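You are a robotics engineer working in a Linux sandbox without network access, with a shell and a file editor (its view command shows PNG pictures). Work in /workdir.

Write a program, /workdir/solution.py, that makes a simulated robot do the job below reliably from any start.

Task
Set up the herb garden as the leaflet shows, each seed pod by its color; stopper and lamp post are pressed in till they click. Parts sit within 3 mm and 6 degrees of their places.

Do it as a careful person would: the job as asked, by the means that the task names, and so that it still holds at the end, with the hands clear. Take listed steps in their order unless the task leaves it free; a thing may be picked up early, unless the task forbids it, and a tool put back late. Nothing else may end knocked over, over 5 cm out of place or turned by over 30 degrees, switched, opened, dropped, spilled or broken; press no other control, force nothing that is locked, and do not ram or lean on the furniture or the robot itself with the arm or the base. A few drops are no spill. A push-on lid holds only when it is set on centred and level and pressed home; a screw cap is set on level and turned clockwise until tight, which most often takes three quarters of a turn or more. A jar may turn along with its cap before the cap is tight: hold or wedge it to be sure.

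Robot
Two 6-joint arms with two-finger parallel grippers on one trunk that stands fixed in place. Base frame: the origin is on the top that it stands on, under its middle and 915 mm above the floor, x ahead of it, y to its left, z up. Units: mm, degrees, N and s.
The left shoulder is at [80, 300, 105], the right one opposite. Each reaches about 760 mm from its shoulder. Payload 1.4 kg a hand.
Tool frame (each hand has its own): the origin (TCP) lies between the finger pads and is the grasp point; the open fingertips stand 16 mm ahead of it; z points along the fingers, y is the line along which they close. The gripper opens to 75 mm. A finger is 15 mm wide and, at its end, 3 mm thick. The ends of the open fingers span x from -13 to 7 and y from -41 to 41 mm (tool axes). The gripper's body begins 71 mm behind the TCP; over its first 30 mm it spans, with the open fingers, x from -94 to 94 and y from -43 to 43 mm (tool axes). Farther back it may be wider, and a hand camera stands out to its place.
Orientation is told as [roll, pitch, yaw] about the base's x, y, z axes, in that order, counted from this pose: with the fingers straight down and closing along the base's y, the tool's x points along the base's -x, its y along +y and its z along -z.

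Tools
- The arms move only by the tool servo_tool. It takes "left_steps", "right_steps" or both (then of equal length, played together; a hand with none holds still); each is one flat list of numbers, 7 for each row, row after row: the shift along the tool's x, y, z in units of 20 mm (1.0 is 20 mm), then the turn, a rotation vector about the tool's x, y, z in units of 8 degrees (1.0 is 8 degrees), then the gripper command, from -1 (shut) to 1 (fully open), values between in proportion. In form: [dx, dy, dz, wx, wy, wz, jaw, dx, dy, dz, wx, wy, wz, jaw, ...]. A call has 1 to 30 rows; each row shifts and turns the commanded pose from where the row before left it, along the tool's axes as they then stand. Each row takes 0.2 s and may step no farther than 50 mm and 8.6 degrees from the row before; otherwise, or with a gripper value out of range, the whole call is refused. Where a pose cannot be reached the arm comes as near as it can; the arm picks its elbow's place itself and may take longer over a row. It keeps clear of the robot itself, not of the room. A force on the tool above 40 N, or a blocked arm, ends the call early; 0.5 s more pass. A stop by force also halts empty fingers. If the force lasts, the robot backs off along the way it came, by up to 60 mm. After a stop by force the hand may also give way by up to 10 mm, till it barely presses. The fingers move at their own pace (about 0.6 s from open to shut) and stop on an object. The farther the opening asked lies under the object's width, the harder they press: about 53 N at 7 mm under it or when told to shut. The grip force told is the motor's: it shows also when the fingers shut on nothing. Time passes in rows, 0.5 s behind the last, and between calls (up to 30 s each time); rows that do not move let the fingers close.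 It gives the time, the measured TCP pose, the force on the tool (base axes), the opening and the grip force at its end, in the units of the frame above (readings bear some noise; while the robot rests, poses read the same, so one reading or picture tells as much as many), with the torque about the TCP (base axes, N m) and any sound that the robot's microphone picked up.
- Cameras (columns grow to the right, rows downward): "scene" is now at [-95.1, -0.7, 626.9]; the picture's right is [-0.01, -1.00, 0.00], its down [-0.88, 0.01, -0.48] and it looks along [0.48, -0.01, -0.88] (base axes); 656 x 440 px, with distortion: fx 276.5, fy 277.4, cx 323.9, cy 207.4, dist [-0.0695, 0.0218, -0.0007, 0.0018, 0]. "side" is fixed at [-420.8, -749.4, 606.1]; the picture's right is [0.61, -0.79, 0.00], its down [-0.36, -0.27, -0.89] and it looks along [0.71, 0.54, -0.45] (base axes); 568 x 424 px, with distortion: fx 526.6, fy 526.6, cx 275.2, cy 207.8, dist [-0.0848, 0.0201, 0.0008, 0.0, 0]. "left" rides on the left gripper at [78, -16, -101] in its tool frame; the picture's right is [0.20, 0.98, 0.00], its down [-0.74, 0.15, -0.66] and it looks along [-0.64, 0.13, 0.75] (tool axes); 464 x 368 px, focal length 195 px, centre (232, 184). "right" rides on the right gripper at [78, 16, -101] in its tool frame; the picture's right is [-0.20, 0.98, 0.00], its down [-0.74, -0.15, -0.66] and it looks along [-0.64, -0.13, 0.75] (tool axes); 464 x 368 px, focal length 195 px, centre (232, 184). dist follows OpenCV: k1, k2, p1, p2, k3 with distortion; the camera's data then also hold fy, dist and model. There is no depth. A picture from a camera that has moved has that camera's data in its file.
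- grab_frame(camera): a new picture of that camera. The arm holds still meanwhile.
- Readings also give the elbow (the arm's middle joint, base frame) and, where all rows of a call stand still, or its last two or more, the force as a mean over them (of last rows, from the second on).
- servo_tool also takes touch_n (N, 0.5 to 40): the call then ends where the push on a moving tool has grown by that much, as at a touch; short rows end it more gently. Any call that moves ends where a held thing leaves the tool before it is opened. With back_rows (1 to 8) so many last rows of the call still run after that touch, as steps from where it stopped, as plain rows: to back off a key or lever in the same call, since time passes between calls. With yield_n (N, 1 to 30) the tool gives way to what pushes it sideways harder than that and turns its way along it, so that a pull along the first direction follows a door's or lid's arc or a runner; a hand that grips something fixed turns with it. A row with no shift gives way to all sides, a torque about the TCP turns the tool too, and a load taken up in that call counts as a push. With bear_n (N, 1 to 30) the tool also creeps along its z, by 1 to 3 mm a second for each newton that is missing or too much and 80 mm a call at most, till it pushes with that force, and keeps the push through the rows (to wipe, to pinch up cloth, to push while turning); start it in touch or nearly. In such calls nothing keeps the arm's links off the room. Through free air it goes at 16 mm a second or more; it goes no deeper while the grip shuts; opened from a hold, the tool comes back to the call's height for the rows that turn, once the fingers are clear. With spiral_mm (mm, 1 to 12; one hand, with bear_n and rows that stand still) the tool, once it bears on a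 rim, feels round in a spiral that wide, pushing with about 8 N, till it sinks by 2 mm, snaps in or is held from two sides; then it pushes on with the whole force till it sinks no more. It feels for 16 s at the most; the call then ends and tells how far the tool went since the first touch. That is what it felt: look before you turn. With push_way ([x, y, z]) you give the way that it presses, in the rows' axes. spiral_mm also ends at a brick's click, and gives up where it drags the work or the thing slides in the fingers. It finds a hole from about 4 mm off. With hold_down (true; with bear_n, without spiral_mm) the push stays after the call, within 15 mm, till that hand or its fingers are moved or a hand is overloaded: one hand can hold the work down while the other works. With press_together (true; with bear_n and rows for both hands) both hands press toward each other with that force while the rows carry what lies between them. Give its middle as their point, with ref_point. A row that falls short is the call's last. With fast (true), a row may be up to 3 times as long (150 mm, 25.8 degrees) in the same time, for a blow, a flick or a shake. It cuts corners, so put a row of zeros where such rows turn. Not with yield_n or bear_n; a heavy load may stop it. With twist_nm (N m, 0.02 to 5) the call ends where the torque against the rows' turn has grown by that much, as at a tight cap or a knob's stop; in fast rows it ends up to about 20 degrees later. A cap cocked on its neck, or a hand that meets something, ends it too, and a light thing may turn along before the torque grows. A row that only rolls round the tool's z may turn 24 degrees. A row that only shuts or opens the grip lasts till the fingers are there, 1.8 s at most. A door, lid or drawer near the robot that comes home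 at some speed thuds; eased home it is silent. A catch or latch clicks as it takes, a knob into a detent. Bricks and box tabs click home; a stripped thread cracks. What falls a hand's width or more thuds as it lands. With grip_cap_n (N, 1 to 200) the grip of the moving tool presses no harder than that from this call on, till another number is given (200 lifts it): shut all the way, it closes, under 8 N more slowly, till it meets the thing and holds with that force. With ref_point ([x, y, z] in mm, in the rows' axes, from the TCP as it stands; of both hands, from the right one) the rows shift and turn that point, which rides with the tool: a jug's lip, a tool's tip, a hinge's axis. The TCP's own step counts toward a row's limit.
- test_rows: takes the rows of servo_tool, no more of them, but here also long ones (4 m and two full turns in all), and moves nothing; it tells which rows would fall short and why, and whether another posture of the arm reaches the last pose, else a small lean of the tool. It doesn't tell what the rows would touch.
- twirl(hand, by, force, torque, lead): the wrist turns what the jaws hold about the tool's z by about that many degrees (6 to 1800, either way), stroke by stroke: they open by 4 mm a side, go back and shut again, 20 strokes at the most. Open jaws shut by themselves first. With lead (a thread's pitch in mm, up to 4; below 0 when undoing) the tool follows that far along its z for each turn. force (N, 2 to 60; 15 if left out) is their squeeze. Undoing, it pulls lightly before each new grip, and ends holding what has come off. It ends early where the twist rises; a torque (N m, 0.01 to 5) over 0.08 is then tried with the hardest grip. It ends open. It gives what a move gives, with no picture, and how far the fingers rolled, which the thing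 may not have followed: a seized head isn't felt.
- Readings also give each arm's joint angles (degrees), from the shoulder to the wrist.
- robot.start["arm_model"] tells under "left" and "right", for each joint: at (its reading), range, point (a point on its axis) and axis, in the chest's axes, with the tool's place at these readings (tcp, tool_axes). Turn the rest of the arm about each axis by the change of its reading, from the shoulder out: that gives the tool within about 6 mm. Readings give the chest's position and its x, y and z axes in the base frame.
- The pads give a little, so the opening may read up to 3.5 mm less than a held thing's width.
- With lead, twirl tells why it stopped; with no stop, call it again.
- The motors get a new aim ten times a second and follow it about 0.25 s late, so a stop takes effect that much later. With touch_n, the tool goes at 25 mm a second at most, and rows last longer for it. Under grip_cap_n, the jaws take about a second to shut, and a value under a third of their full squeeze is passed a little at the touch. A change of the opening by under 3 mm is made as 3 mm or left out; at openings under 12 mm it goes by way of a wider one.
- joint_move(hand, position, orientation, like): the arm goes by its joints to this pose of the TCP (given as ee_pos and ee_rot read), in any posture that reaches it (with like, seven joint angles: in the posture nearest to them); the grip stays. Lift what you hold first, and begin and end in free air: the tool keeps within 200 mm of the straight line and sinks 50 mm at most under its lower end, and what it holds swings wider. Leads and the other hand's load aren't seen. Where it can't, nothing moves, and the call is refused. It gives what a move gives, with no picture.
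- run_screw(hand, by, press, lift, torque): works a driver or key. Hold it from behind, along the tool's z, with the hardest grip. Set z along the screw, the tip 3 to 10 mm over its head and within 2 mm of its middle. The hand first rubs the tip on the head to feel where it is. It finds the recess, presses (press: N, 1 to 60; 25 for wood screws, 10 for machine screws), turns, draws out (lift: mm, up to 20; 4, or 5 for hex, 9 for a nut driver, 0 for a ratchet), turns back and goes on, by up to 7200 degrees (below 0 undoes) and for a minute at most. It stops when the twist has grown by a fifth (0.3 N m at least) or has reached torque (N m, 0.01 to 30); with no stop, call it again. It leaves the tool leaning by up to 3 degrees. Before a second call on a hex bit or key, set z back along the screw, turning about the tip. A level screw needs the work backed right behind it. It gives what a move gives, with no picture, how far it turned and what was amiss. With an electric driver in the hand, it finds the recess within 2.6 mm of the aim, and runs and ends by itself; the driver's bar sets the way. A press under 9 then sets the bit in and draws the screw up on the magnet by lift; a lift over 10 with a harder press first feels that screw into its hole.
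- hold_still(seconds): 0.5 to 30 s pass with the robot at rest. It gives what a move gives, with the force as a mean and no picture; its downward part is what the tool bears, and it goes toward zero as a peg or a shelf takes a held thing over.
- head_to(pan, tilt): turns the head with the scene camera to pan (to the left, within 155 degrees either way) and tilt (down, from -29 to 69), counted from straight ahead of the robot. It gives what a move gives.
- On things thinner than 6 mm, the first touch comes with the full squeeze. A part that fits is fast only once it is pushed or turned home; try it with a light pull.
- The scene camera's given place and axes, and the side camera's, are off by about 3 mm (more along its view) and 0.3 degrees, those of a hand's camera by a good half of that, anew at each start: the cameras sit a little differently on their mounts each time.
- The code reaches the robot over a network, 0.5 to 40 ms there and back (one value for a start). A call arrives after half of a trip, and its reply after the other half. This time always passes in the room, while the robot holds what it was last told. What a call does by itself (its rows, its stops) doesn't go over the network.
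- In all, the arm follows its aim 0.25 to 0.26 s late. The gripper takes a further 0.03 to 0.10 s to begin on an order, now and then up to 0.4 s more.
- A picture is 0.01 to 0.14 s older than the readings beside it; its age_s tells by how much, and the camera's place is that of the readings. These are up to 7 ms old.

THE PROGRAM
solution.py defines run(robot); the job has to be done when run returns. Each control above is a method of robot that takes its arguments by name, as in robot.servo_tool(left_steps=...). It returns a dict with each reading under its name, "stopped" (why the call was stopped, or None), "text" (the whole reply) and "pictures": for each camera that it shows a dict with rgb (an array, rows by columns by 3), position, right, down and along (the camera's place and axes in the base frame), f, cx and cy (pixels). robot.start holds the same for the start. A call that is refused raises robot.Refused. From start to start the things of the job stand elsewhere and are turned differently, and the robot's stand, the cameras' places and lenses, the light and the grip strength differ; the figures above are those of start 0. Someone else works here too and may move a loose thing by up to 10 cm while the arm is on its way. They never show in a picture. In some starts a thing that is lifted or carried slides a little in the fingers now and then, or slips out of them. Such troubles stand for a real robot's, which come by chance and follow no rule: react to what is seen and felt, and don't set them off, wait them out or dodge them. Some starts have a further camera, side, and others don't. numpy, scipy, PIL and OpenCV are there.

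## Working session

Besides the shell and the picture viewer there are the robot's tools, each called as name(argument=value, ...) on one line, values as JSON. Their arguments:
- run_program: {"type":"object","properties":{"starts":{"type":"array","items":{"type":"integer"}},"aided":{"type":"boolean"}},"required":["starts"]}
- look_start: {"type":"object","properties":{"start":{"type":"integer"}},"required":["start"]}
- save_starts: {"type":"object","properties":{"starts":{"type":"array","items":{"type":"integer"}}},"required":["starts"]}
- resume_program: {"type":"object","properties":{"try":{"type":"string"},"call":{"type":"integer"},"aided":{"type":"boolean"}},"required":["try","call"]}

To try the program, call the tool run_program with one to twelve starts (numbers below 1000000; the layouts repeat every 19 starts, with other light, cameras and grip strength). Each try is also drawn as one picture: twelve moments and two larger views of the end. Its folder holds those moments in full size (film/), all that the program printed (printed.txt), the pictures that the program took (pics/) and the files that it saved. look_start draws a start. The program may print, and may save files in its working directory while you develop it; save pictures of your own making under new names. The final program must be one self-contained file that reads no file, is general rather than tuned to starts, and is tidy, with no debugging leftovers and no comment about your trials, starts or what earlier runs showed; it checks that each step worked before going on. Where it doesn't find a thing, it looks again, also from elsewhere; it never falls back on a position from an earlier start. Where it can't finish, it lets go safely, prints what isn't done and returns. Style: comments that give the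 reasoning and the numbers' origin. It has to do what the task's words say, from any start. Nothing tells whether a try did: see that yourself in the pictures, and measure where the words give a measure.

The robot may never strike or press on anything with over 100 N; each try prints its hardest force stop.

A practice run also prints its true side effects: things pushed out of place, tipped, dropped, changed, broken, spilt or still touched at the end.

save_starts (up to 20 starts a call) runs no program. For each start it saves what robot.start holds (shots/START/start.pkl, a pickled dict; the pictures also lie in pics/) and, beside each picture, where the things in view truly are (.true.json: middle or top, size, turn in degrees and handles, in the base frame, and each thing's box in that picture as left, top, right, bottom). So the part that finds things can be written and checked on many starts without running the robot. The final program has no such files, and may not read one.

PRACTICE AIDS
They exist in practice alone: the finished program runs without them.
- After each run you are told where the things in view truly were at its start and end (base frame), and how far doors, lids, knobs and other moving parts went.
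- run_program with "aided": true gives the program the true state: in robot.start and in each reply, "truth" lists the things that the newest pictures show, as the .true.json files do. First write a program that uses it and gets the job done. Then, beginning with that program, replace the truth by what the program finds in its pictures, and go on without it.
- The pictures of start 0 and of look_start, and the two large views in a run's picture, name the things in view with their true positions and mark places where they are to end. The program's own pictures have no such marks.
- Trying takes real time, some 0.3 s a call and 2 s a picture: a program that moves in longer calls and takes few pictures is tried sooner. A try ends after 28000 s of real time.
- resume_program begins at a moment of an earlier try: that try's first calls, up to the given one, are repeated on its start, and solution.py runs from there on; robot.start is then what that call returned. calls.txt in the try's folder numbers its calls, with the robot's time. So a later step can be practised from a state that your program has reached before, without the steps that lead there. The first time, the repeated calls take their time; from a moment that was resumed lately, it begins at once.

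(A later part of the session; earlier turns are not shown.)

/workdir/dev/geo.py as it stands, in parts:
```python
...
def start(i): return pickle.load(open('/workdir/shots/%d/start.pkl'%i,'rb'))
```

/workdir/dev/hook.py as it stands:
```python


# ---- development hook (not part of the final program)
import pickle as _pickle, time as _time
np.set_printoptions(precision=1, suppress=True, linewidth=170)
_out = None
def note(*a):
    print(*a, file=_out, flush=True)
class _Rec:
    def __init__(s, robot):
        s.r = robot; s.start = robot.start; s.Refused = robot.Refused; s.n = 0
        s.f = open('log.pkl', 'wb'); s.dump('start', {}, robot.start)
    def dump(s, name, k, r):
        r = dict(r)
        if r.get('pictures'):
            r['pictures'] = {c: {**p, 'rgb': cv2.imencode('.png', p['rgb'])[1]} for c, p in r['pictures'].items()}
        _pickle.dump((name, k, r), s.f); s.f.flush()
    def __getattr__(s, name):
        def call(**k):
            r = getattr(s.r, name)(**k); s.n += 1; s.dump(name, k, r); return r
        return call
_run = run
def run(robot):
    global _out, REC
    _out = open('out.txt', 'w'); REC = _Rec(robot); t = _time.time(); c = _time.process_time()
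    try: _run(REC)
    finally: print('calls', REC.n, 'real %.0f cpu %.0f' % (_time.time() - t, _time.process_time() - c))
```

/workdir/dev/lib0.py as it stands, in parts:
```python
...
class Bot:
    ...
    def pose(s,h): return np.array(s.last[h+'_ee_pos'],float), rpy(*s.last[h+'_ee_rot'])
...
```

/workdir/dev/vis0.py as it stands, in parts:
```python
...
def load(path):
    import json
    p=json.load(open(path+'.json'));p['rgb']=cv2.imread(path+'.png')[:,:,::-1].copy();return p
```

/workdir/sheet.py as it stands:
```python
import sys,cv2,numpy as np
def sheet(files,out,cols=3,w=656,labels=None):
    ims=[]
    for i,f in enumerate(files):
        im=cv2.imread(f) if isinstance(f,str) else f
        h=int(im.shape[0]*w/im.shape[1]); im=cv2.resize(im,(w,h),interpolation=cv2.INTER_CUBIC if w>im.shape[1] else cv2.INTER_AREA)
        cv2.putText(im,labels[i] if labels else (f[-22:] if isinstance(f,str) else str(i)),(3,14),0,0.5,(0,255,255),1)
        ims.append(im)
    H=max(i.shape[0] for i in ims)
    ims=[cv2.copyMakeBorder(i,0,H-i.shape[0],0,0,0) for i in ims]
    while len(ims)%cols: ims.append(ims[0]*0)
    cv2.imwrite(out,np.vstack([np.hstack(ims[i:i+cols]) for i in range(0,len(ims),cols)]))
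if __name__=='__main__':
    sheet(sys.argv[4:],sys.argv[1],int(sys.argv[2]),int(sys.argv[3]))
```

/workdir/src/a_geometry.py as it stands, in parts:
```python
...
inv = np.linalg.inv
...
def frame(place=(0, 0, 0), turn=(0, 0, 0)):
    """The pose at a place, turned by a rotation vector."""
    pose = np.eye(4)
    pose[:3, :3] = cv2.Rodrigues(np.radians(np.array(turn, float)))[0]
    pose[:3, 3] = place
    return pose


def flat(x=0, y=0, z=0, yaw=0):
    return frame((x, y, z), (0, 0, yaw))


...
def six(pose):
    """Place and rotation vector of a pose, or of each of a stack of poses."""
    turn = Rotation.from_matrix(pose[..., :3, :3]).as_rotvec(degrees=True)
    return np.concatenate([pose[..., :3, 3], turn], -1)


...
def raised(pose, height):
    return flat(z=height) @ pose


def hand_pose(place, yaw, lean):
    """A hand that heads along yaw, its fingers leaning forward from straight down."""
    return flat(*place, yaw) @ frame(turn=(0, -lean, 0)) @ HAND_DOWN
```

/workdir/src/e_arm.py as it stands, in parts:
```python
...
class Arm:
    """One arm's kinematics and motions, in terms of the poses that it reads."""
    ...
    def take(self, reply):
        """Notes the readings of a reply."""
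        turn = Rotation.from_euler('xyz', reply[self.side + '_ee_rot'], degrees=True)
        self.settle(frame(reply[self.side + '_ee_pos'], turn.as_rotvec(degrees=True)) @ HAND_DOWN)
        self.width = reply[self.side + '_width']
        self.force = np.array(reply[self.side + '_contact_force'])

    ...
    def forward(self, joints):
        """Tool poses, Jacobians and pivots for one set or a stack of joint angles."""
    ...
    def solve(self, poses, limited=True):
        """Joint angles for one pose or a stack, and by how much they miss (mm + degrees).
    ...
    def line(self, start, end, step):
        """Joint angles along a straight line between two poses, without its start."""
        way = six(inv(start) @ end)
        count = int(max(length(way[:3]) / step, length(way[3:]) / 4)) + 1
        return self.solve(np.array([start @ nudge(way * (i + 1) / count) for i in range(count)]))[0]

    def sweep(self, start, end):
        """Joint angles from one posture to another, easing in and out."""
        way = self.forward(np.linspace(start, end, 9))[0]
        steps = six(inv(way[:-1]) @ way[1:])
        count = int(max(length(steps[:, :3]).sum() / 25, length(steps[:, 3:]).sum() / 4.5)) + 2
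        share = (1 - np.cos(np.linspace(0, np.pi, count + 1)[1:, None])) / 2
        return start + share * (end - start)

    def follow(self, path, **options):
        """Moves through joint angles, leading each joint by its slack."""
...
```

View /workdir/v/a.png

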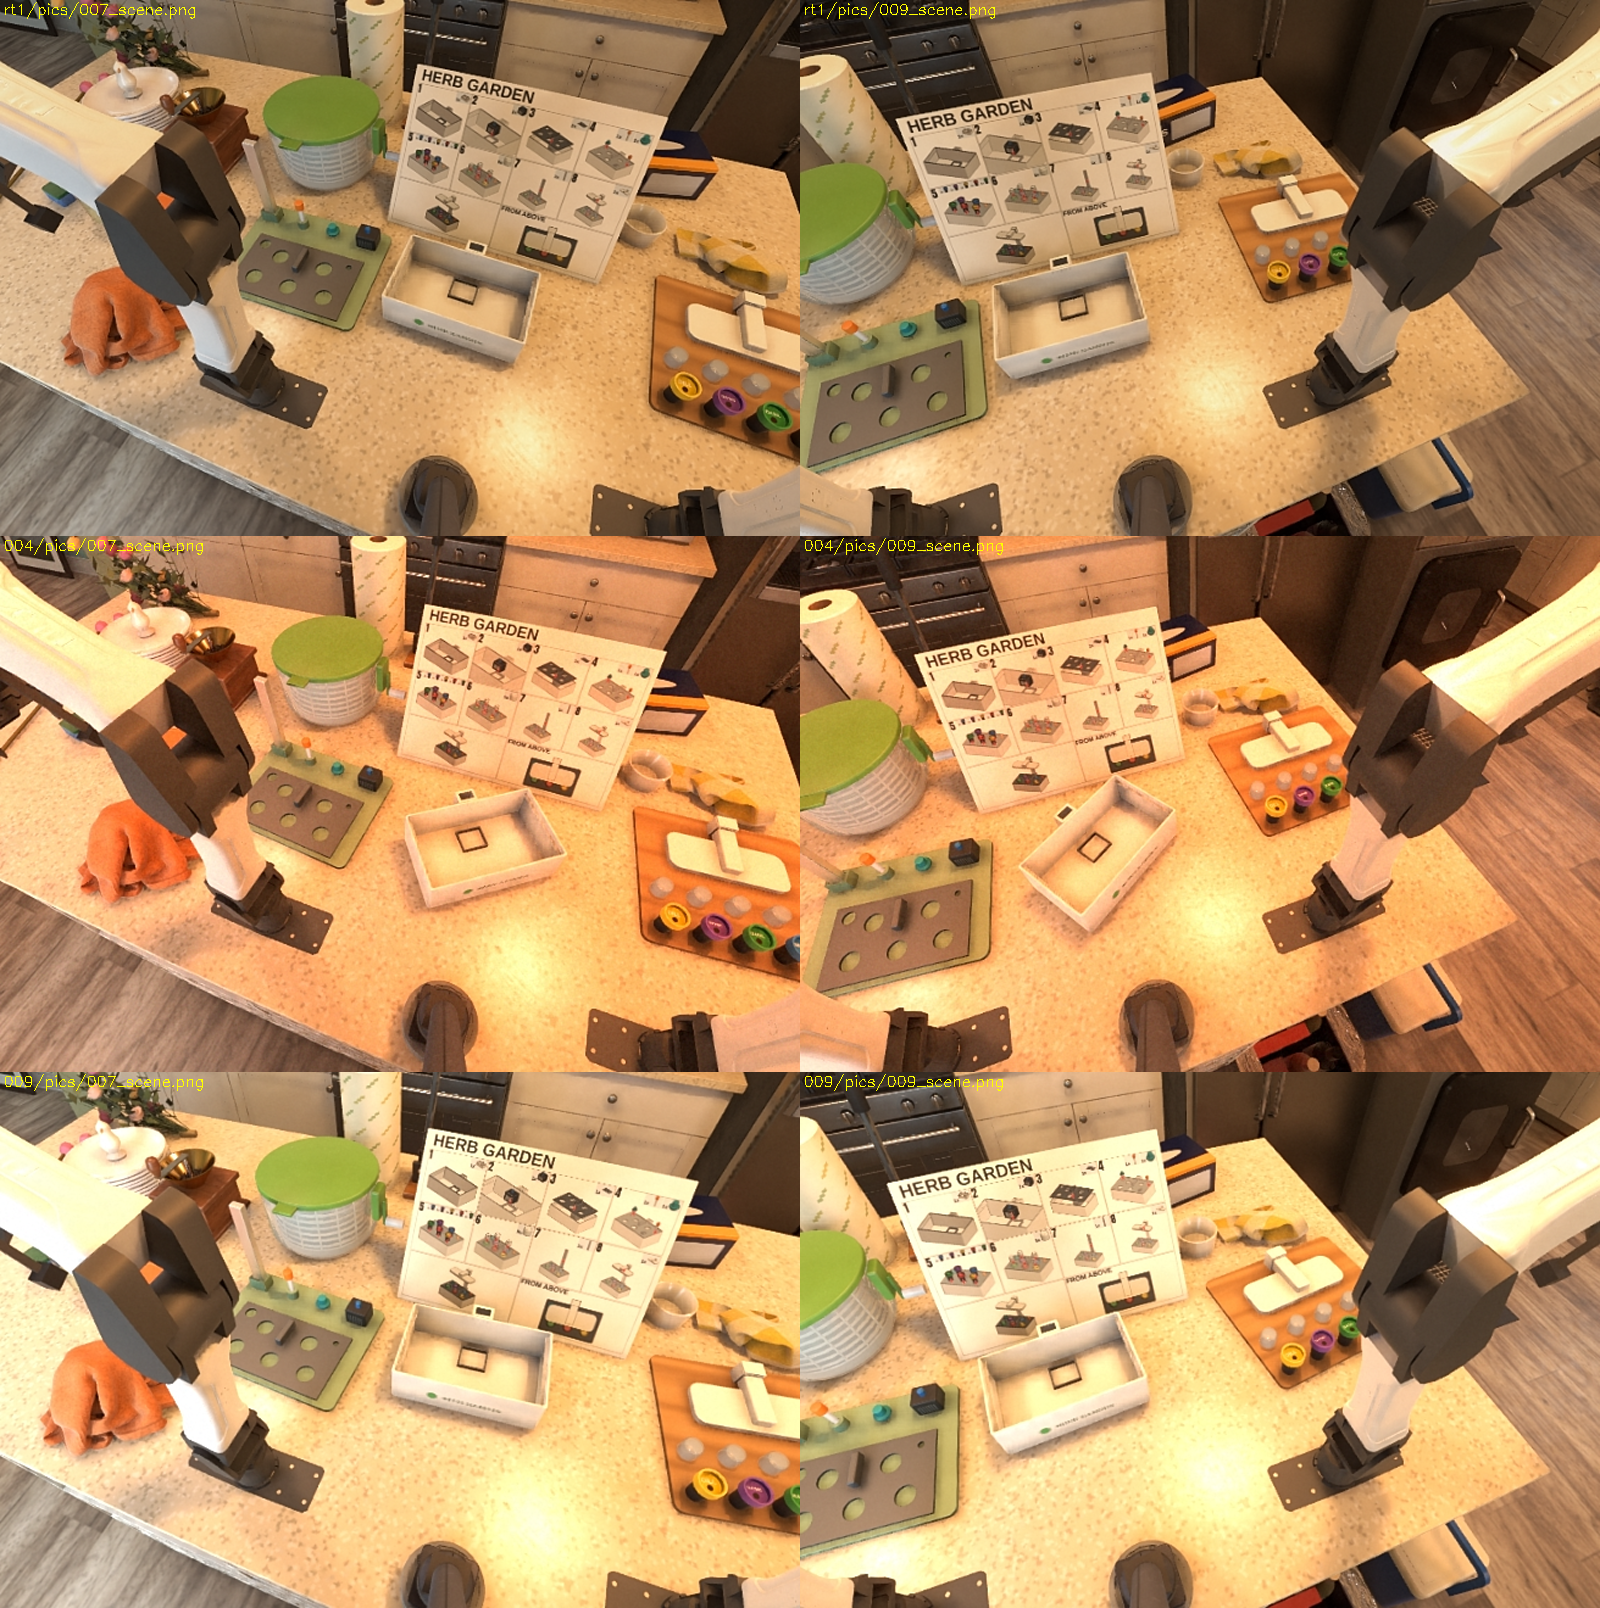

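```bash
cd /workdir; cat > dev/rl.py <<'E'
import pickle,cv2,numpy as np,glob,sys
sys.path[:0]=['/workdir','/workdir/dev']
from sheet import sheet
np.set_printoptions(precision=1,suppress=True,linewidth=170)
def rundir(r): return glob.glob('/workdir/runs/'+r+'*')[0] if not r.startswith('/') else r
def readlog(run,decode=True):
    f=open(rundir(run)+'/log.pkl','rb');L=[]
    while True:
        try: n,k,r=pickle.load(f)
        except (EOFError,pickle.UnpicklingError): return L
        if decode:
            for p in (r.get('pictures') or {}).values(): p['rgb']=cv2.imdecode(p['rgb'],1)
        L.append((n,k,r))
def code(*parts):
    g={}
    for p in parts: exec(compile(open('/workdir/src/'+p).read(),p,'exec'),g)
    return g
E
cat > dev/t2.py <<'E'
from rl import *
globals().update(code('a_geometry.py','e_arm.py'))
for run in sys.argv[1:]:
    L=readlog(run,False)
    class R: start=L[0][2]
    A={s:Arm(R,s) for s in ('left','right')}
    for s,a in A.items():
      for n,k,r in L[1:]:
        if s+'_steps' in k:
            q0=a.solve(a.aim,False)[0]
            for row in np.reshape(k[s+'_steps'],(-1,7)): a.aim=a.aim@frame(row[:3]*20,row[3:6]*8)
            a.take(r);q=a.solve(a.aim,False)[0]
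            print(run,s[0],len(k[s+'_steps'])//7,'dq',q-q0,'lag',q-a.joints,'signed',(q-a.joints)*np.sign(q-q0))
E
cd dev; python t2.py 008_start1 008_start4 008_start9 | cut -c5-; python -c "
from rl import *
L=readlog('008_start1',False); print(L[2][2]['text'][:900])"
```

```text
start1 l 30 dq [-85.5 -36.3   4.2  -9.4   1.6  -1.6] lag [-0.3  0.5 -0.9 -0.5 -0.6 -0.5] signed [ 0.3 -0.5 -0.9  0.5 -0.6  0.5]
start1 l 1 dq [-0.5 -0.   0.  -0.  -0.  -0. ] lag [-0.4  0.6 -1.  -0.4 -0.6 -0.5] signed [ 0.4 -0.6 -1.   0.4  0.6  0.5]
start1 l 21 dq [ 57.4 -19.3  15.9  13.6 -17.6 -23.9] lag [ 1.5 -0.2  0.5  0.8 -0.1  0.2] signed [ 1.5  0.2  0.5  0.8  0.1 -0.2]
start1 l 7 dq [ 19.4  10.9  18.7 -11.7  12.8   6.8] lag [-0.1 -0.2  1.4 -1.   0.9  0.3] signed [-0.1 -0.2  1.4  1.   0.9  0.3]
start1 l 11 dq [ 54.   23.1 -23.3  -0.9  11.1  42.7] lag [ 0.7  0.8 -1.2 -0.3  1.   1.3] signed [0.7 0.8 1.2 0.3 1.  1.3]
start1 l 12 dq [-57.5 -36.7  22.7  -2.5 -13.9 -35.7] lag [ 0.  -0.5  0.5  0.6 -0.7 -0.5] signed [-0.   0.5  0.5 -0.6  0.7  0.5]
start1 r 24 dq [-22.9 -33.5  -2.5  -7.1  -1.4  62.1] lag [-0.7 -0.4 -0.7 -0.7 -0.6  0.2] signed [0.7 0.4 0.7 0.7 0.6 0.2]
start1 r 21 dq [ 46.1  -6.5  11.6  14.7 -18.6 -37. ] lag [ 0.1 -0.5  0.6  0.8 -0.9 -0.9] signed [0.1 0.5 0.6 0.8 0.9 0.9]
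start1 r 7 dq [ 12.9  14.8  16.4 -17.5  15.   10.7] lag [ 0.1  0.6  1.2 -1.2  1.   0.2] signed [0.1 0.6 1.2 1.2 1.  0.2]
start1 r 19 dq [ 85.1  14.1 -23.1   3.9  17.6  62.9] lag [ 0.6  0.6 -0.5  0.7  0.9  0.9] signed [0.6 0.6 0.5 0.7 0.9 0.9]
start4 l 30 dq [-84.  -36.3   2.6  -8.3   1.4  -1.4] lag [-0.5 -0.   0.5 -0.6 -0.3  0.1] signed [ 0.5  0.   0.5  0.6 -0.3 -0.1]
start4 l 2 dq [-1.9  0.  -0.   0.  -0.  -0. ] lag [-0.2  0.   0.5 -0.6 -0.1  0.2] signed [ 0.2  0.  -0.5 -0.6  0.1 -0.2]
start4 l 20 dq [ 57.4 -19.3  15.9  13.6 -17.6 -23.9] lag [ 0.4 -0.3  0.7  0.7 -0.8 -0.6] signed [0.4 0.3 0.7 0.7 0.8 0.6]
start4 l 7 dq [ 19.4  10.9  18.7 -11.7  12.8   6.8] lag [ 0.5  0.6  0.5 -0.7  0.5  0.7] signed [0.5 0.6 0.5 0.7 0.5 0.7]
start4 l 12 dq [ 54.   23.1 -23.3  -0.9  11.1  42.7] lag [ 0.4  0.6 -0.6 -0.5  0.7  0.7] signed [0.4 0.6 0.6 0.5 0.7 0.7]
start4 l 12 dq [-57.5 -36.7  22.7  -2.5 -13.9 -35.7] lag [-0.5 -0.5  0.8 -0.9 -0.7 -0.9] signed [0.5 0.5 0.8 0.9 0.7 0.9]
start4 r 24 dq [-23.  -33.5  -2.5  -7.1  -1.3  62. ] lag [-0.3 -0.7 -0.4 -0.7 -0.4  0.5] signed [0.3 0.7 0.4 0.7 0.4 0.5]
start4 r 21 dq [ 46.2  -6.5  11.5  14.7 -18.6 -36.9] lag [ 0.7 -0.6  0.7  0.8 -0.7 -0.7] signed [0.7 0.6 0.7 0.8 0.7 0.7]
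start4 r 7 dq [ 12.9  14.8  16.4 -17.5  15.   10.7] lag [ 0.4  0.6  1.  -1.   0.9  0.8] signed [0.4 0.6 1.  1.  0.9 0.8]
start4 r 19 dq [ 85.1  14.1 -23.1   3.9  17.6  62.8] lag [ 0.3  0.9 -0.8  0.4  0.6  0.7] signed [0.3 0.9 0.8 0.4 0.6 0.7]
start9 l 30 dq [-84.  -36.4   2.7  -8.3   1.5  -1.5] lag [-0.4  0.4 -0.1 -0.5 -0.5 -0.3] signed [ 0.4 -0.4 -0.1  0.5 -0.5  0.3]
start9 l 2 dq [-1.9  0.  -0.   0.   0.   0. ] lag [-0.2  0.1 -0.2 -0.5 -0.3 -0.2] signed [ 0.2  0.1  0.2 -0.5 -0.3 -0.2]
start9 l 21 dq [ 57.4 -19.2  15.9  13.6 -17.7 -23.9] lag [ 0.6 -0.2  0.6  0.7 -0.6 -0.3] signed [0.6 0.2 0.6 0.7 0.6 0.3]
start9 l 7 dq [ 19.4  10.9  18.7 -11.7  12.8   6.8] lag [ 0.4  0.4  0.7 -0.7  0.7  0.6] signed [0.4 0.4 0.7 0.7 0.7 0.6]
start9 l 12 dq [ 54.1  23.  -23.3  -0.9  11.1  42.7] lag [ 0.2  1.1 -1.5 -0.2  0.8  0.5] signed [0.2 1.1 1.5 0.2 0.8 0.5]
start9 l 12 dq [-57.5 -36.6  22.7  -2.5 -13.9 -35.7] lag [-0.3 -0.1  0.3 -0.5 -0.7 -0.7] signed [0.3 0.1 0.3 0.5 0.7 0.7]
start9 r 24 dq [-23.  -33.3  -2.8  -6.9  -1.4  62.2] lag [-0.5 -0.4 -0.7 -0.7 -0.7  0.4] signed [0.5 0.4 0.7 0.7 0.7 0.4]
start9 r 21 dq [ 46.2  -6.5  11.6  14.6 -18.6 -36.9] lag [ 0.6 -0.6  0.7  0.8 -0.7 -0.8] signed [0.6 0.6 0.7 0.8 0.7 0.8]
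start9 r 7 dq [ 12.9  14.8  16.4 -17.5  15.   10.7] lag [ 0.5  0.6  0.8 -1.   0.9  0.7] signed [0.5 0.6 0.8 1.  0.9 0.7]
start9 r 19 dq [ 85.   14.2 -23.2   3.9  17.6  62.8] lag [ 0.5  0.7 -0.4  0.3  0.7  0.8] signed [0.5 0.7 0.4 0.3 0.7 0.8]
t: 7.3
left_ee_pos: [80.8, 593.2, 299.2]
left_ee_rot: [1.7, -40.5, 84.8]
left_contact_force: [-0.1, -1.6, -2.3]
left_moment: [-0.07, -0.03, 0.06]
left_width: 75.0
left_grasp_force: 0.1
left_joint angles: [-85.0, -11.7, 0.0, 79.8, 71.4, 91.6, -0.2]
left_elbow: [57.1, 267.2, 364.1]
right_ee_pos: [186.3, -630.3, 117.3]
right_ee_rot: [-0.2, 0.5, -1.0]
right_contact_force: [-0.5, 0.6, 0.9]
right_moment: [0.01, -0.01, 0.0]
right_width: 75.0
right_grasp_force: 0.0
right_joint angles: [-62.5, 22.3, 0.0, 79.6, 78.1, 90.5, -61.5]
right_elbow: [116.2, -407.0, 348.9]
left joints allow a turn about the tool's z of: [120.0, -120.0]
chest position: [0.0, 0.2, 104.9]
chest axes: [[1.0, 0.0, 0.0], [0.0, 1.0, 0.0], [0.0, 0.0, 1.0]]
head pan, tilt: [-2.5, 61.3]
```

```bash
cd /workdir/dev; python -c "
from rl import *
L=readlog('008_start1',False)
for n,k,r in L:
    t=[l for l in r['text'].split('\n') if not l.startswith(('t:','left_','right_','chest','head pan','left joints','right joints'))]
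    if n=='servo_tool': print(n,r['t'],list(k)[0],len(list(k.values())[0])//7,r['left_joint angles'],r['left_contact_force'],t)
"; cat ../runs/008_start1/calls.txt | cut -c1-150 | head -30
```

```text
servo_tool 6.6 left_steps 30 [-84.6, -11.6, 0.0, 79.8, 71.4, 91.5, -0.1] [1.7, -2.1, -3.2] []
servo_tool 7.3 left_steps 1 [-85.0, -11.7, 0.0, 79.8, 71.4, 91.6, -0.2] [-0.1, -1.6, -2.3] []
servo_tool 12.6 right_steps 24 [-85.1, -11.7, 0.0, 79.8, 71.4, 91.5, -0.2] [0.9, -2.3, -1.9] []
servo_tool 20.3 left_steps 21 [-29.6, -30.2, 0.0, 94.2, 83.9, 73.4, -24.9] [0.5, 1.9, 2.8] []
servo_tool 22.2 left_steps 7 [-8.5, -19.3, 0.0, 112.1, 73.9, 85.2, -18.0] [-0.3, 1.7, 1.8] []
servo_tool 25.0 left_steps 11 [44.8, 2.8, 0.0, 91.3, 72.3, 96.2, 23.7] [-1.7, 2.5, -1.8] []
servo_tool 28.0 left_steps 12 [-12.1, -32.6, 0.0, 112.4, 68.9, 83.9, -10.3] [2.2, -2.4, 1.9] []
servo_tool 32.7 right_steps 21 [-12.3, -32.7, 0.0, 112.5, 68.9, 83.7, -10.7] [1.7, -1.1, 2.3] []
servo_tool 34.6 right_steps 7 [-12.3, -32.7, 0.0, 112.6, 68.9, 83.7, -10.7] [1.2, -1.6, 2.1] []
servo_tool 39.0 right_steps 19 [-12.3, -32.7, 0.0, 112.6, 68.9, 83.7, -10.7] [1.9, -1.5, 2.0] []
1 6.6 s servo_tool
2 7.3 s servo_tool
3 12.6 s servo_tool
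4 13.9 s head_to
5 13.9 s grab_frame
6 15.4 s head_to
7 15.4 s grab_frame
8 20.3 s servo_tool
9 20.3 s grab_frame
10 22.2 s servo_tool
11 22.3 s grab_frame
12 25.0 s servo_tool
13 25.0 s grab_frame
14 28.0 s servo_tool
15 32.7 s servo_tool
16 32.7 s grab_frame
17 34.6 s servo_tool
18 34.6 s grab_frame
19 39.0 s servo_tool
20 39.0 s grab_frame
```

```bash
cd /workdir; cat > dev/survey.py <<'E'
def run(robot):
    arms={s:Arm(robot,s) for s in ('left','right')}
    rng=np.random.default_rng(0)
    for s,a in arms.items():
        sg=1 if s=='left' else -1
        try:
            r=robot.joint_move(hand=s,position=robot.start[s+'_ee_pos'],orientation=robot.start[s+'_ee_rot']); p=a.pose; a.take(r); note('jm',six(inv(p)@a.pose),r['t'],r['text'][-200:] if s=='left' else '')
        except robot.Refused as e: note('refused',e)
        out=a.pose[:2,3]-a.pivots[0,:2]; b=np.degrees(np.arctan2(out[1],out[0]))
        def post(b,r): return a.solve(hand_pose((*(a.pivots[0,:2]+r*np.array([np.cos(np.radians(b)),np.sin(np.radians(b))])),300),b,40))
        q1,m1=post(b,300);q2,m2=post(105*sg,300);q3,m3=post(105*sg,440)
        a.follow(np.r_[a.sweep(a.joints,q1),a.sweep(q1,q2),a.sweep(q2,q3)]); note(s,q3,m3,a.joints-q3)
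        a.back=q2
    for pan in (22,-22):
        robot.head_to(pan=pan,tilt=52); robot.grab_frame(camera='scene')
    for s,a,L in (('left',arms['left'],[((230,360,270),0,35),((250,330,160),-10,15),((270,90,170),-20,15)]),('right',arms['right'],[((250,-420,260),0,30),((290,-420,140),0,12),((250,-10,170),20,20)])):
        a.follow(a.sweep(a.joints,a.back))
        for p,y,l in L:
            q,m=a.solve(hand_pose(p,y,l)); r=a.follow(a.sweep(a.joints,q)); note(s,'err',a.joints-q,a.pose[:3,3]-p,r['stopped'])
            robot.grab_frame(camera=s)
        # small moves
        for k in range(6):
            for dz,st in ((-12,3),(-8,2)):
                g=raised(a.pose,dz); q=a.solve(g)[0]; a.follow(a.line(a.pose,g,st)); note(' down',dz,'err',np.round(a.joints-q,2).tolist(),a.pose[:3,3]-g[:3,3])
                if dz==-12:
                    for m in (2,.6):
                        d=np.r_[rng.normal(size=2)*m,0]; J=a.forward(a.joints)[1]; dq=np.zeros(6); dq[3:5]=np.linalg.solve(J[:2,3:5],d[:2]); p=a.pose; q=a.joints+dq
                        a.follow([q,q]); note('   wrist',np.round(dq[3:5],2).tolist(),'err',np.round(a.joints-q,2).tolist(),d,a.pose[:3,3]-p[:3,3]-d)
            g=raised(a.pose,20)@flat(*rng.normal(size=2)*5); q=a.solve(g)[0]; a.follow(a.line(a.pose,g,6)); note(' up err',np.round(a.joints-q,2).tolist(),a.pose[:3,3]-g[:3,3])
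            if k==2: break
        if s=='left':
            q,m=a.solve(hand_pose((250,330,200),0,30)); a.follow(a.sweep(a.joints,q))
E
cat src/a_geometry.py src/e_arm.py dev/survey.py dev/hook.py > solution.py
```

```text
(no output)
```

run_program(starts=[1,40004,900009,60006], aided=true)

```text
start 1: the program ran to its end; ended at 88 s after 55 calls; force stops 0; side effects: none; picture: runs/009_start1/film.png
truly, at the start (base frame, mm): herb garden tank middle [315.0, 49.0, 38.0], turned -92.0 degrees; water pump middle [379.0, 249.0, 32.0], turned -89.0 degrees; pod deck middle [263.0, 347.0, 21.0], turned -89.0 degrees; basil seed pod middle [250.0, -423.0, 33.0], turned -93.0 degrees; clear dome middle [319.0, -306.0, 23.0], turned -93.0 degrees; chili seed pod middle [243.0, -543.0, 33.0], turned -93.0 degrees; clear dome middle [315.0, -366.0, 23.0], turned -93.0 degrees; dill seed pod middle [256.0, -303.0, 33.0], turned -93.0 degrees; clear dome middle [312.0, -426.0, 23.0], turned -93.0 degrees; thyme seed pod middle [253.0, -363.0, 33.0], turned -93.0 degrees; clear dome middle [309.0, -486.0, 23.0], turned -93.0 degrees; mint seed pod middle [246.0, -483.0, 33.0], turned -93.0 degrees; clear dome middle [306.0, -546.0, 23.0], turned -93.0 degrees; orange dipstick middle [376.0, 389.0, 42.0], turned -89.0 degrees; grow lamp hood middle [420.0, -432.0, 26.0], turned -93.0 degrees; teal filler stopper middle [378.0, 324.0, 21.0], turned -89.0 degrees
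truly, at the end (base frame, mm): herb garden tank middle [315.0, 49.0, 38.0], turned -92.0 degrees; water pump middle [379.0, 249.0, 32.0], turned -89.0 degrees; pod deck middle [263.0, 347.0, 21.0], turned -89.0 degrees; basil seed pod middle [250.0, -423.0, 33.0], turned -93.0 degrees; clear dome middle [319.0, -306.0, 23.0], turned -93.0 degrees; chili seed pod middle [243.0, -543.0, 33.0], turned -93.0 degrees; clear dome middle [315.0, -366.0, 23.0], turned -93.0 degrees; dill seed pod middle [256.0, -303.0, 33.0], turned -93.0 degrees; clear dome middle [312.0, -426.0, 23.0], turned -93.0 degrees; thyme seed pod middle [253.0, -363.0, 33.0], turned -93.0 degrees; clear dome middle [309.0, -486.0, 23.0], turned -93.0 degrees; mint seed pod middle [246.0, -483.0, 33.0], turned -93.0 degrees; clear dome middle [306.0, -546.0, 23.0], turned -93.0 degrees; orange dipstick middle [376.0, 389.0, 42.0], turned -89.0 degrees; grow lamp hood middle [420.0, -432.0, 26.0], turned -93.0 degrees; teal filler stopper middle [378.0, 324.0, 21.0], turned -89.0 degrees
calls 55 real 70 cpu 0

start 40004: the program ran to its end; ended at 88 s after 55 calls; force stops 0; side effects: none; picture: runs/009_start40004/film.png
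truly, at the start (base frame, mm): herb garden tank middle [288.0, 17.0, 38.0], turned -55.0 degrees; water pump middle [360.0, 246.0, 32.0], turned -94.0 degrees; pod deck middle [254.0, 354.0, 21.0], turned -94.0 degrees; basil seed pod middle [258.0, -419.0, 33.0], turned -87.0 degrees; clear dome middle [314.0, -296.0, 23.0], turned -87.0 degrees; chili seed pod middle [265.0, -539.0, 33.0], turned -87.0 degrees; clear dome middle [318.0, -356.0, 23.0], turned -87.0 degrees; dill seed pod middle [251.0, -299.0, 33.0], turned -87.0 degrees; clear dome middle [321.0, -415.0, 23.0], turned -87.0 degrees; thyme seed pod middle [255.0, -359.0, 33.0], turned -87.0 degrees; clear dome middle [324.0, -475.0, 23.0], turned -87.0 degrees; mint seed pod middle [262.0, -479.0, 33.0], turned -87.0 degrees; clear dome middle [328.0, -535.0, 23.0], turned -87.0 degrees; orange dipstick middle [371.0, 385.0, 42.0], turned -94.0 degrees; grow lamp hood middle [428.0, -409.0, 26.0], turned -87.0 degrees; teal filler stopper middle [366.0, 321.0, 21.0], turned -94.0 degrees
truly, at the end (base frame, mm): herb garden tank middle [288.0, 17.0, 38.0], turned -55.0 degrees; water pump middle [360.0, 246.0, 32.0], turned -94.0 degrees; pod deck middle [254.0, 354.0, 21.0], turned -94.0 degrees; basil seed pod middle [258.0, -419.0, 33.0], turned -87.0 degrees; clear dome middle [314.0, -296.0, 23.0], turned -87.0 degrees; chili seed pod middle [265.0, -539.0, 33.0], turned -87.0 degrees; clear dome middle [318.0, -356.0, 23.0], turned -87.0 degrees; dill seed pod middle [251.0, -299.0, 33.0], turned -87.0 degrees; clear dome middle [321.0, -415.0, 23.0], turned -87.0 degrees; thyme seed pod middle [255.0, -359.0, 33.0], turned -87.0 degrees; clear dome middle [324.0, -475.0, 23.0],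 turned -87.0 degrees; mint seed pod middle [262.0, -479.0, 33.0], turned -87.0 degrees; clear dome middle [328.0, -535.0, 23.0], turned -87.0 degrees; orange dipstick middle [371.0, 385.0, 42.0], turned -94.0 degrees; grow lamp hood middle [428.0, -409.0, 26.0], turned -87.0 degrees; teal filler stopper middle [366.0, 321.0, 21.0], turned -94.0 degrees
calls 55 real 69 cpu 1

start 900009: the program ran to its end; ended at 88 s after 55 calls; force stops 0; side effects: none; picture: runs/009_start900009/film.png
truly, at the start (base frame, mm): herb garden tank middle [330.0, 44.0, 38.0], turned -86.0 degrees; water pump middle [366.0, 260.0, 32.0], turned -93.0 degrees; pod deck middle [258.0, 366.0, 21.0], turned -93.0 degrees; basil seed pod middle [249.0, -427.0, 33.0], turned -82.0 degrees; clear dome middle [294.0, -299.0, 23.0], turned -82.0 degrees; chili seed pod middle [266.0, -546.0, 33.0], turned -82.0 degrees; clear dome middle [303.0, -359.0, 23.0], turned -82.0 degrees; dill seed pod middle [232.0, -308.0, 33.0], turned -82.0 degrees; clear dome middle [312.0, -418.0, 23.0], turned -82.0 degrees; thyme seed pod middle [241.0, -368.0, 33.0], turned -82.0 degrees; clear dome middle [320.0, -477.0, 23.0], turned -82.0 degrees; mint seed pod middle [258.0, -486.0, 33.0], turned -82.0 degrees; clear dome middle [329.0, -537.0, 23.0], turned -82.0 degrees; orange dipstick middle [374.0, 399.0, 42.0], turned -93.0 degrees; grow lamp hood middle [418.0, -403.0, 26.0], turned -82.0 degrees; teal filler stopper middle [370.0, 334.0, 21.0], turned -93.0 degrees
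truly, at the end (base frame, mm): herb garden tank middle [330.0, 44.0, 38.0], turned -86.0 degrees; water pump middle [366.0, 260.0, 32.0], turned -93.0 degrees; pod deck middle [258.0, 366.0, 21.0], turned -93.0 degrees; basil seed pod middle [249.0, -427.0, 33.0], turned -82.0 degrees; clear dome middle [294.0, -299.0, 23.0], turned -82.0 degrees; chili seed pod middle [266.0, -546.0, 33.0], turned -82.0 degrees; clear dome middle [303.0, -359.0, 23.0], turned -82.0 degrees; dill seed pod middle [232.0, -308.0, 33.0], turned -82.0 degrees; clear dome middle [312.0, -418.0, 23.0], turned -82.0 degrees; thyme seed pod middle [241.0, -368.0, 33.0], turned -82.0 degrees; clear dome middle [320.0, -477.0, 23.0], turned -82.0 degrees; mint seed pod middle [258.0, -486.0, 33.0], turned -82.0 degrees; clear dome middle [329.0, -537.0, 23.0], turned -82.0 degrees; orange dipstick middle [374.0, 399.0, 42.0], turned -93.0 degrees; grow lamp hood middle [418.0, -403.0, 26.0], turned -82.0 degrees; teal filler stopper middle [370.0, 334.0, 21.0], turned -93.0 degrees
calls 55 real 70 cpu 1

start 60006: the program ran to its end; ended at 87 s after 55 calls; force stops 0; side effects: none; picture: runs/009_start60006/film.png
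truly, at the start (base frame, mm): herb garden tank middle [314.0, 45.0, 38.0], turned -90.0 degrees; water pump middle [375.0, 249.0, 32.0], turned -91.0 degrees; pod deck middle [263.0, 352.0, 21.0], turned -91.0 degrees; basil seed pod middle [245.0, -413.0, 33.0], turned -91.0 degrees; clear dome middle [310.0, -295.0, 23.0], turned -91.0 degrees; chili seed pod middle [243.0, -533.0, 33.0], turned -91.0 degrees; clear dome middle [309.0, -355.0, 23.0], turned -91.0 degrees; dill seed pod middle [247.0, -293.0, 33.0], turned -91.0 degrees; clear dome middle [308.0, -415.0, 23.0], turned -91.0 degrees; thyme seed pod middle [246.0, -353.0, 33.0], turned -91.0 degrees; clear dome middle [307.0, -475.0, 23.0], turned -91.0 degrees; mint seed pod middle [244.0, -473.0, 33.0], turned -91.0 degrees; clear dome middle [306.0, -535.0, 23.0], turned -91.0 degrees; orange dipstick middle [378.0, 389.0, 42.0], turned -91.0 degrees; grow lamp hood middle [416.0, -416.0, 26.0], turned -91.0 degrees; teal filler stopper middle [377.0, 324.0, 21.0], turned -91.0 degrees
truly, at the end (base frame, mm): herb garden tank middle [314.0, 45.0, 38.0], turned -90.0 degrees; water pump middle [375.0, 249.0, 32.0], turned -91.0 degrees; pod deck middle [263.0, 352.0, 21.0], turned -91.0 degrees; basil seed pod middle [245.0, -413.0, 33.0], turned -91.0 degrees; clear dome middle [310.0, -295.0, 23.0], turned -91.0 degrees; chili seed pod middle [243.0, -533.0, 33.0], turned -91.0 degrees; clear dome middle [309.0, -355.0, 23.0], turned -91.0 degrees; dill seed pod middle [247.0, -293.0, 33.0], turned -91.0 degrees; clear dome middle [308.0, -415.0, 23.0], turned -91.0 degrees; thyme seed pod middle [246.0, -353.0, 33.0], turned -91.0 degrees; clear dome middle [307.0, -475.0, 23.0],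 turned -91.0 degrees; mint seed pod middle [244.0, -473.0, 33.0], turned -91.0 degrees; clear dome middle [306.0, -535.0, 23.0], turned -91.0 degrees; orange dipstick middle [378.0, 389.0, 42.0], turned -91.0 degrees; grow lamp hood middle [416.0, -416.0, 26.0], turned -91.0 degrees; teal filler stopper middle [377.0, 324.0, 21.0], turned -91.0 degrees
calls 55 real 68 cpu 1
```

```bash
cd /workdir; cat runs/*_start1/out.txt | tail -56 | cut -c1-140; grep -v "wrist\|up err" runs/009_start60006/out.txt | cut -c1-140
```

```text
left [-85.   -9.9  77.9  72.   90.   -0. ] 0.0017317299426844136 [-0.  -1.8  1.9 -0.6  1.5 -0.2]
right [-85.   -9.9  77.9  72.   90.   -0. ] 0.0017373826207827522 [ 0.3 -0.8 -0.2 -0.3 -0.3  0.5]
left 0.002981934217022677 [-1.1 -1.   0.4  0.2 -0.8 -0.9] [-3.8  0.1  0.9] None
left 4.463266884564905e-05 [ 0.5  1.4 -0.5  0.1  0.   0.4] [ 2.8 -1.4 -1.8] None
left 0.009770191578846281 [-0.3  0.4  0.3 -0.6 -0.1 -0.6] [ 2.5 -0.4 -3.1] None
right 0.0035215619178491087 [ 0.3 -0.7  0.3  0.2 -0.   0.2] [-1.9  3.4  0.9] None
right 0.00046094174210872753 [ 0.3  0.6 -0.3  0.3 -0.1  0.4] [ 1.1  1.3 -1.2] None
right 0.00523230086791803 [-0.2  0.6 -0.4  0.3 -0.  -0.3] [ 1.3 -0.2 -1.6] None
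jm [ 0.  -0.3  0.  -0.   0.   0.1] 0.8 , 22.3, 0.0, 79.6, 78.1, 90.5, -61.5]
right_elbow: [116.2, -407.0, 348.9]
chest position: [0.0, 0.2, 104.9]
chest axes: [[1.0, 0.0, 0.0], [0.0, 1.0, 0.0], [0.0, 0.0, 1.0]]
head pan, tilt: [-2.5, 61.3]
left [-105.    24.9   37.2   78.    90.    -0. ] 0.0002612611724660616 [-0.8 -0.6  2.  -1.3  0.1 -1.4]
jm [ 0.3 -0.2  0.  -0.  -0.   0. ] 11.0 
right [-105.    24.8   37.2   77.9   90.    -0. ] 0.0002563408742954401 [-0.3 -0.3  1.  -0.6 -0.8  0.1]
left err [ 0.3 -0.8  0.3  0.1  0.2  0.3] [-2.5 -2.   0.5] None
left err [-0.1  0.7  0.4 -0.5  0.1 -0.1] [ 1.1  1.  -4.1] None
left err [-0.1  0.5  0.3 -0.5 -0.1 -0.4] [ 1.5 -1.  -3.7] None
 down -12 err [0.06, -0.14, 0.44, -0.58, 0.12, 0.32] [ 0.4 -0.7 -1.2]
   wrist [-0.09, -0.0] err [-0.08, -0.03, 0.09, -0.46, -0.1, -0.04] [ 0.3 -0.3  0. ] [ 1.2 -1.  -0.1]
   wrist [-0.05, 0.11] err [0.04, -0.06, 0.05, -0.11, 0.01, 0.11] [0.4 0.1 0. ] [ 0.  -0.4  0.1]
 down -8 err [0.08, -0.07, -0.12, -0.03, 0.01, 0.05] [ 0.1 -0.7  0.9]
 up err [-0.29, 0.46, 0.24, 0.08, 0.01, -0.2] [ 0.7  1.8 -3.4]
 down -12 err [-0.05, -0.12, 0.1, -0.25, -0.12, -0.08] [ 0.4 -0.4  0.2]
   wrist [-0.13, 1.09] err [0.04, -0.0, -0.02, -0.37, 0.24, -0.01] [2.6 1.9 0. ] [ 1.5 -0.8  0.3]
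   wrist [-0.05, -0.29] err [-0.02, -0.08, 0.07, -0.12, -0.37, 0.05] [-0.4 -0.8  0. ] [-0.6 -0.8  0.1]
 down -8 err [-0.03, 0.2, -0.25, 0.01, -0.1, -0.04] [ 0.7 -0.8  0.2]
 up err [-0.19, 0.56, -0.15, 0.06, -0.18, -0.22] [ 1.  -0.1 -2.2]
 down -12 err [-0.07, 0.05, -0.08, 0.08, -0.15, -0.06] [0.  0.  0.1]
   wrist [0.72, -1.21] err [-0.02, -0.31, 0.44, 0.21, -0.14, -0.0] [-4.7 -0.4  0. ] [-2.2  1.7 -0.8]
   wrist [0.06, -0.29] err [0.04, -0.06, 0.08, 0.48, -0.21, -0.1] [-0.7 -0.4  0. ] [-2.3  1.1 -0.2]
 down -8 err [-0.03, -0.11, -0.02, -0.21, -0.28, 0.04] [ 0.2 -1.1  0.7]
 up err [0.17, 0.43, 0.12, -0.06, 0.11, 0.02] [-0.2 -0.6 -2.7]
right err [ 0.1 -0.7  0.3  0.2  0.   0.1] [-2.3  2.5  0.7] None
right err [-0.2  0.4  0.5 -0.3  0.  -0.4] [-0.9 -0.7 -4. ] None
right err [-0.  -0.1  0.8 -0.1  0.1 -0.1] [-1.  -2.5 -3.2] None
 down -12 err [0.28, 0.1, 0.35, -0.04, 0.36, 0.45] [-1.2 -0.2 -2.2]
   wrist [-0.52, -0.13] err [-0.04, -0.38, 0.55, -0.67, -0.18, -0.06] [0.8 2.1 0. ] [-0.   0.5  0. ]
   wrist [-0.15, -0.17] err [-0.01, 0.09, -0.08, -0.3, -0.42, 0.08] [-0.1  0.8  0. ] [-0.1  2.1  0.1]
 down -8 err [0.02, -0.01, -0.13, 0.0, -0.01, -0.01] [0.1 0.5 0.7]
 up err [-0.18, 0.03, 0.42, -0.44, 0.01, 0.02] [ 1.2 -0.2 -2. ]
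 down -12 err [-0.02, 0.15, -0.1, -0.03, -0.31, -0.11] [-0.3  0.9 -0.4]
   wrist [-0.27, 0.49] err [-0.03, -0.03, 0.14, -0.13, -0.04, -0.1] [1.8 0.2 0. ] [ 0.1 -0.1 -0.2]
   wrist [0.17, -0.03] err [-0.13, -0.41, 0.52, -0.08, -0.05, -0.08] [-0.4 -0.6  0. ] [-0.5 -2.  -0.3]
 down -8 err [0.19, 0.21, -0.37, 0.12, 0.12, 0.17] [-0.2  1.5  0.6]
 up err [-0.0, 0.02, 0.33, -0.07, 0.04, 0.06] [-0.3 -0.8 -1.7]
 down -12 err [-0.02, -0.2, 0.37, -0.2, -0.03, -0.12] [-0.3 -0.7 -0.6]
   wrist [0.34, -0.51] err [-0.02, -0.1, 0.27, 0.02, -0.47, -0.08] [-2.  -0.4  0. ] [-1.7 -0.4 -1.1]
   wrist [-0.05, -0.09] err [-0.05, 0.06, -0.13, 0.18, -0.35, -0.03] [-0.1  0.3  0. ] [-0.7  0.2  0.2]
 down -8 err [0.07, 0.22, -0.62, 0.42, 0.02, 0.06] [0.1 0.9 1.6]
 up err [-0.06, 0.03, 0.44, 0.06, 0.04, -0.04] [-0.5 -1.8 -2.4]
jm [ 0.  -0.3  0.1  0.   0.  -0. ] 0.8  22.2, 0.0, 79.8, 78.5, 90.6, -61.4]
right_elbow: [115.0, -406.0, 348.8]
chest position: [-0.0, 0.1, 105.0]
chest axes: [[1.0, 0.0, 0.0], [0.0, 1.0, 0.0], [0.0, 0.0, 1.0]]
head pan, tilt: [-2.2, 47.6]
left [-105.    24.8   37.3   77.9   90.     0. ] 0.0002515705202736595 [ 0.1  0.2  0.   0.1  1.  -0.5]
jm [ 0.2 -0.1  0.1  0.1 -0.  -0. ] 11.1 
right [-105.    24.8   37.2   77.9   90.     0. ] 0.0002558147090876056 [-0.2 -0.6  2.6 -1.6 -0.8  0.7]
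left err [-0.1 -1.   0.5  0.1 -0.3 -0.2] [-3.4 -2.   0.4] None
left err [ 0.   0.4  0.5 -0.2  0.2  0.2] [-0.8  0.3 -3.7] None
left err [-0.1 -0.1  0.7 -0.9 -0.1 -0. ] [ 1.2 -0.7 -2.6] None
 down -12 err [0.17, -0.47, 0.75, -0.38, 0.26, 0.35] [-1.3  0.8 -1.1]
 down -8 err [0.05, -0.2, 0.64, -0.49, 0.14, 0.04] [-0.3  0.5 -1.9]
 down -12 err [-0.13, 0.06, 0.31, -0.15, -0.0, -0.39] [ 0.2  1.1 -1.7]
 down -8 err [0.03, -0.02, 0.41, -0.4, -0.02, -0.07] [-0.1 -0.1 -1.7]
 down -12 err [0.06, -0.11, 0.34, -0.11, 0.0, 0.16] [-0.9  0.3 -1. ]
 down -8 err [-0.16, 0.0, 0.44, -0.36, -0.05, -0.05] [ 0.3  0.7 -2. ]
right err [-0.2 -0.7  0.3  0.4 -0.2 -0.3] [-3.1  2.1  0.7] None
right err [-0.   0.4  0.4 -0.4  0.2 -0.1] [ 0.2 -0.9 -3.3] None
right err [0.2 0.4 0.3 0.2 0.1 0.1] [-1.9 -0.8 -4. ] None
 down -12 err [0.04, -0.07, 0.5, -0.22, 0.28, 0.18] [-0.1 -1.  -1.9]
 down -8 err [0.03, -0.23, 0.43, -0.26, -0.07, 0.01] [-0.7 -0.4 -0.7]
 down -12 err [0.02, -0.01, 0.49, -0.55, 0.07, 0.01] [ 0.3  0.4 -2. ]
 down -8 err [0.01, 0.06, 0.04, -0.1, 0.0, 0.01] [ 0.1  0.3 -0.5]
 down -12 err [0.1, -0.15, 0.19, 0.04, 0.11, 0.11] [-0.8 -0.6 -0.1]
 down -8 err [0.05, -0.01, 0.36, 0.01, -0.03, 0.02] [-1.1 -1.  -1.7]
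```

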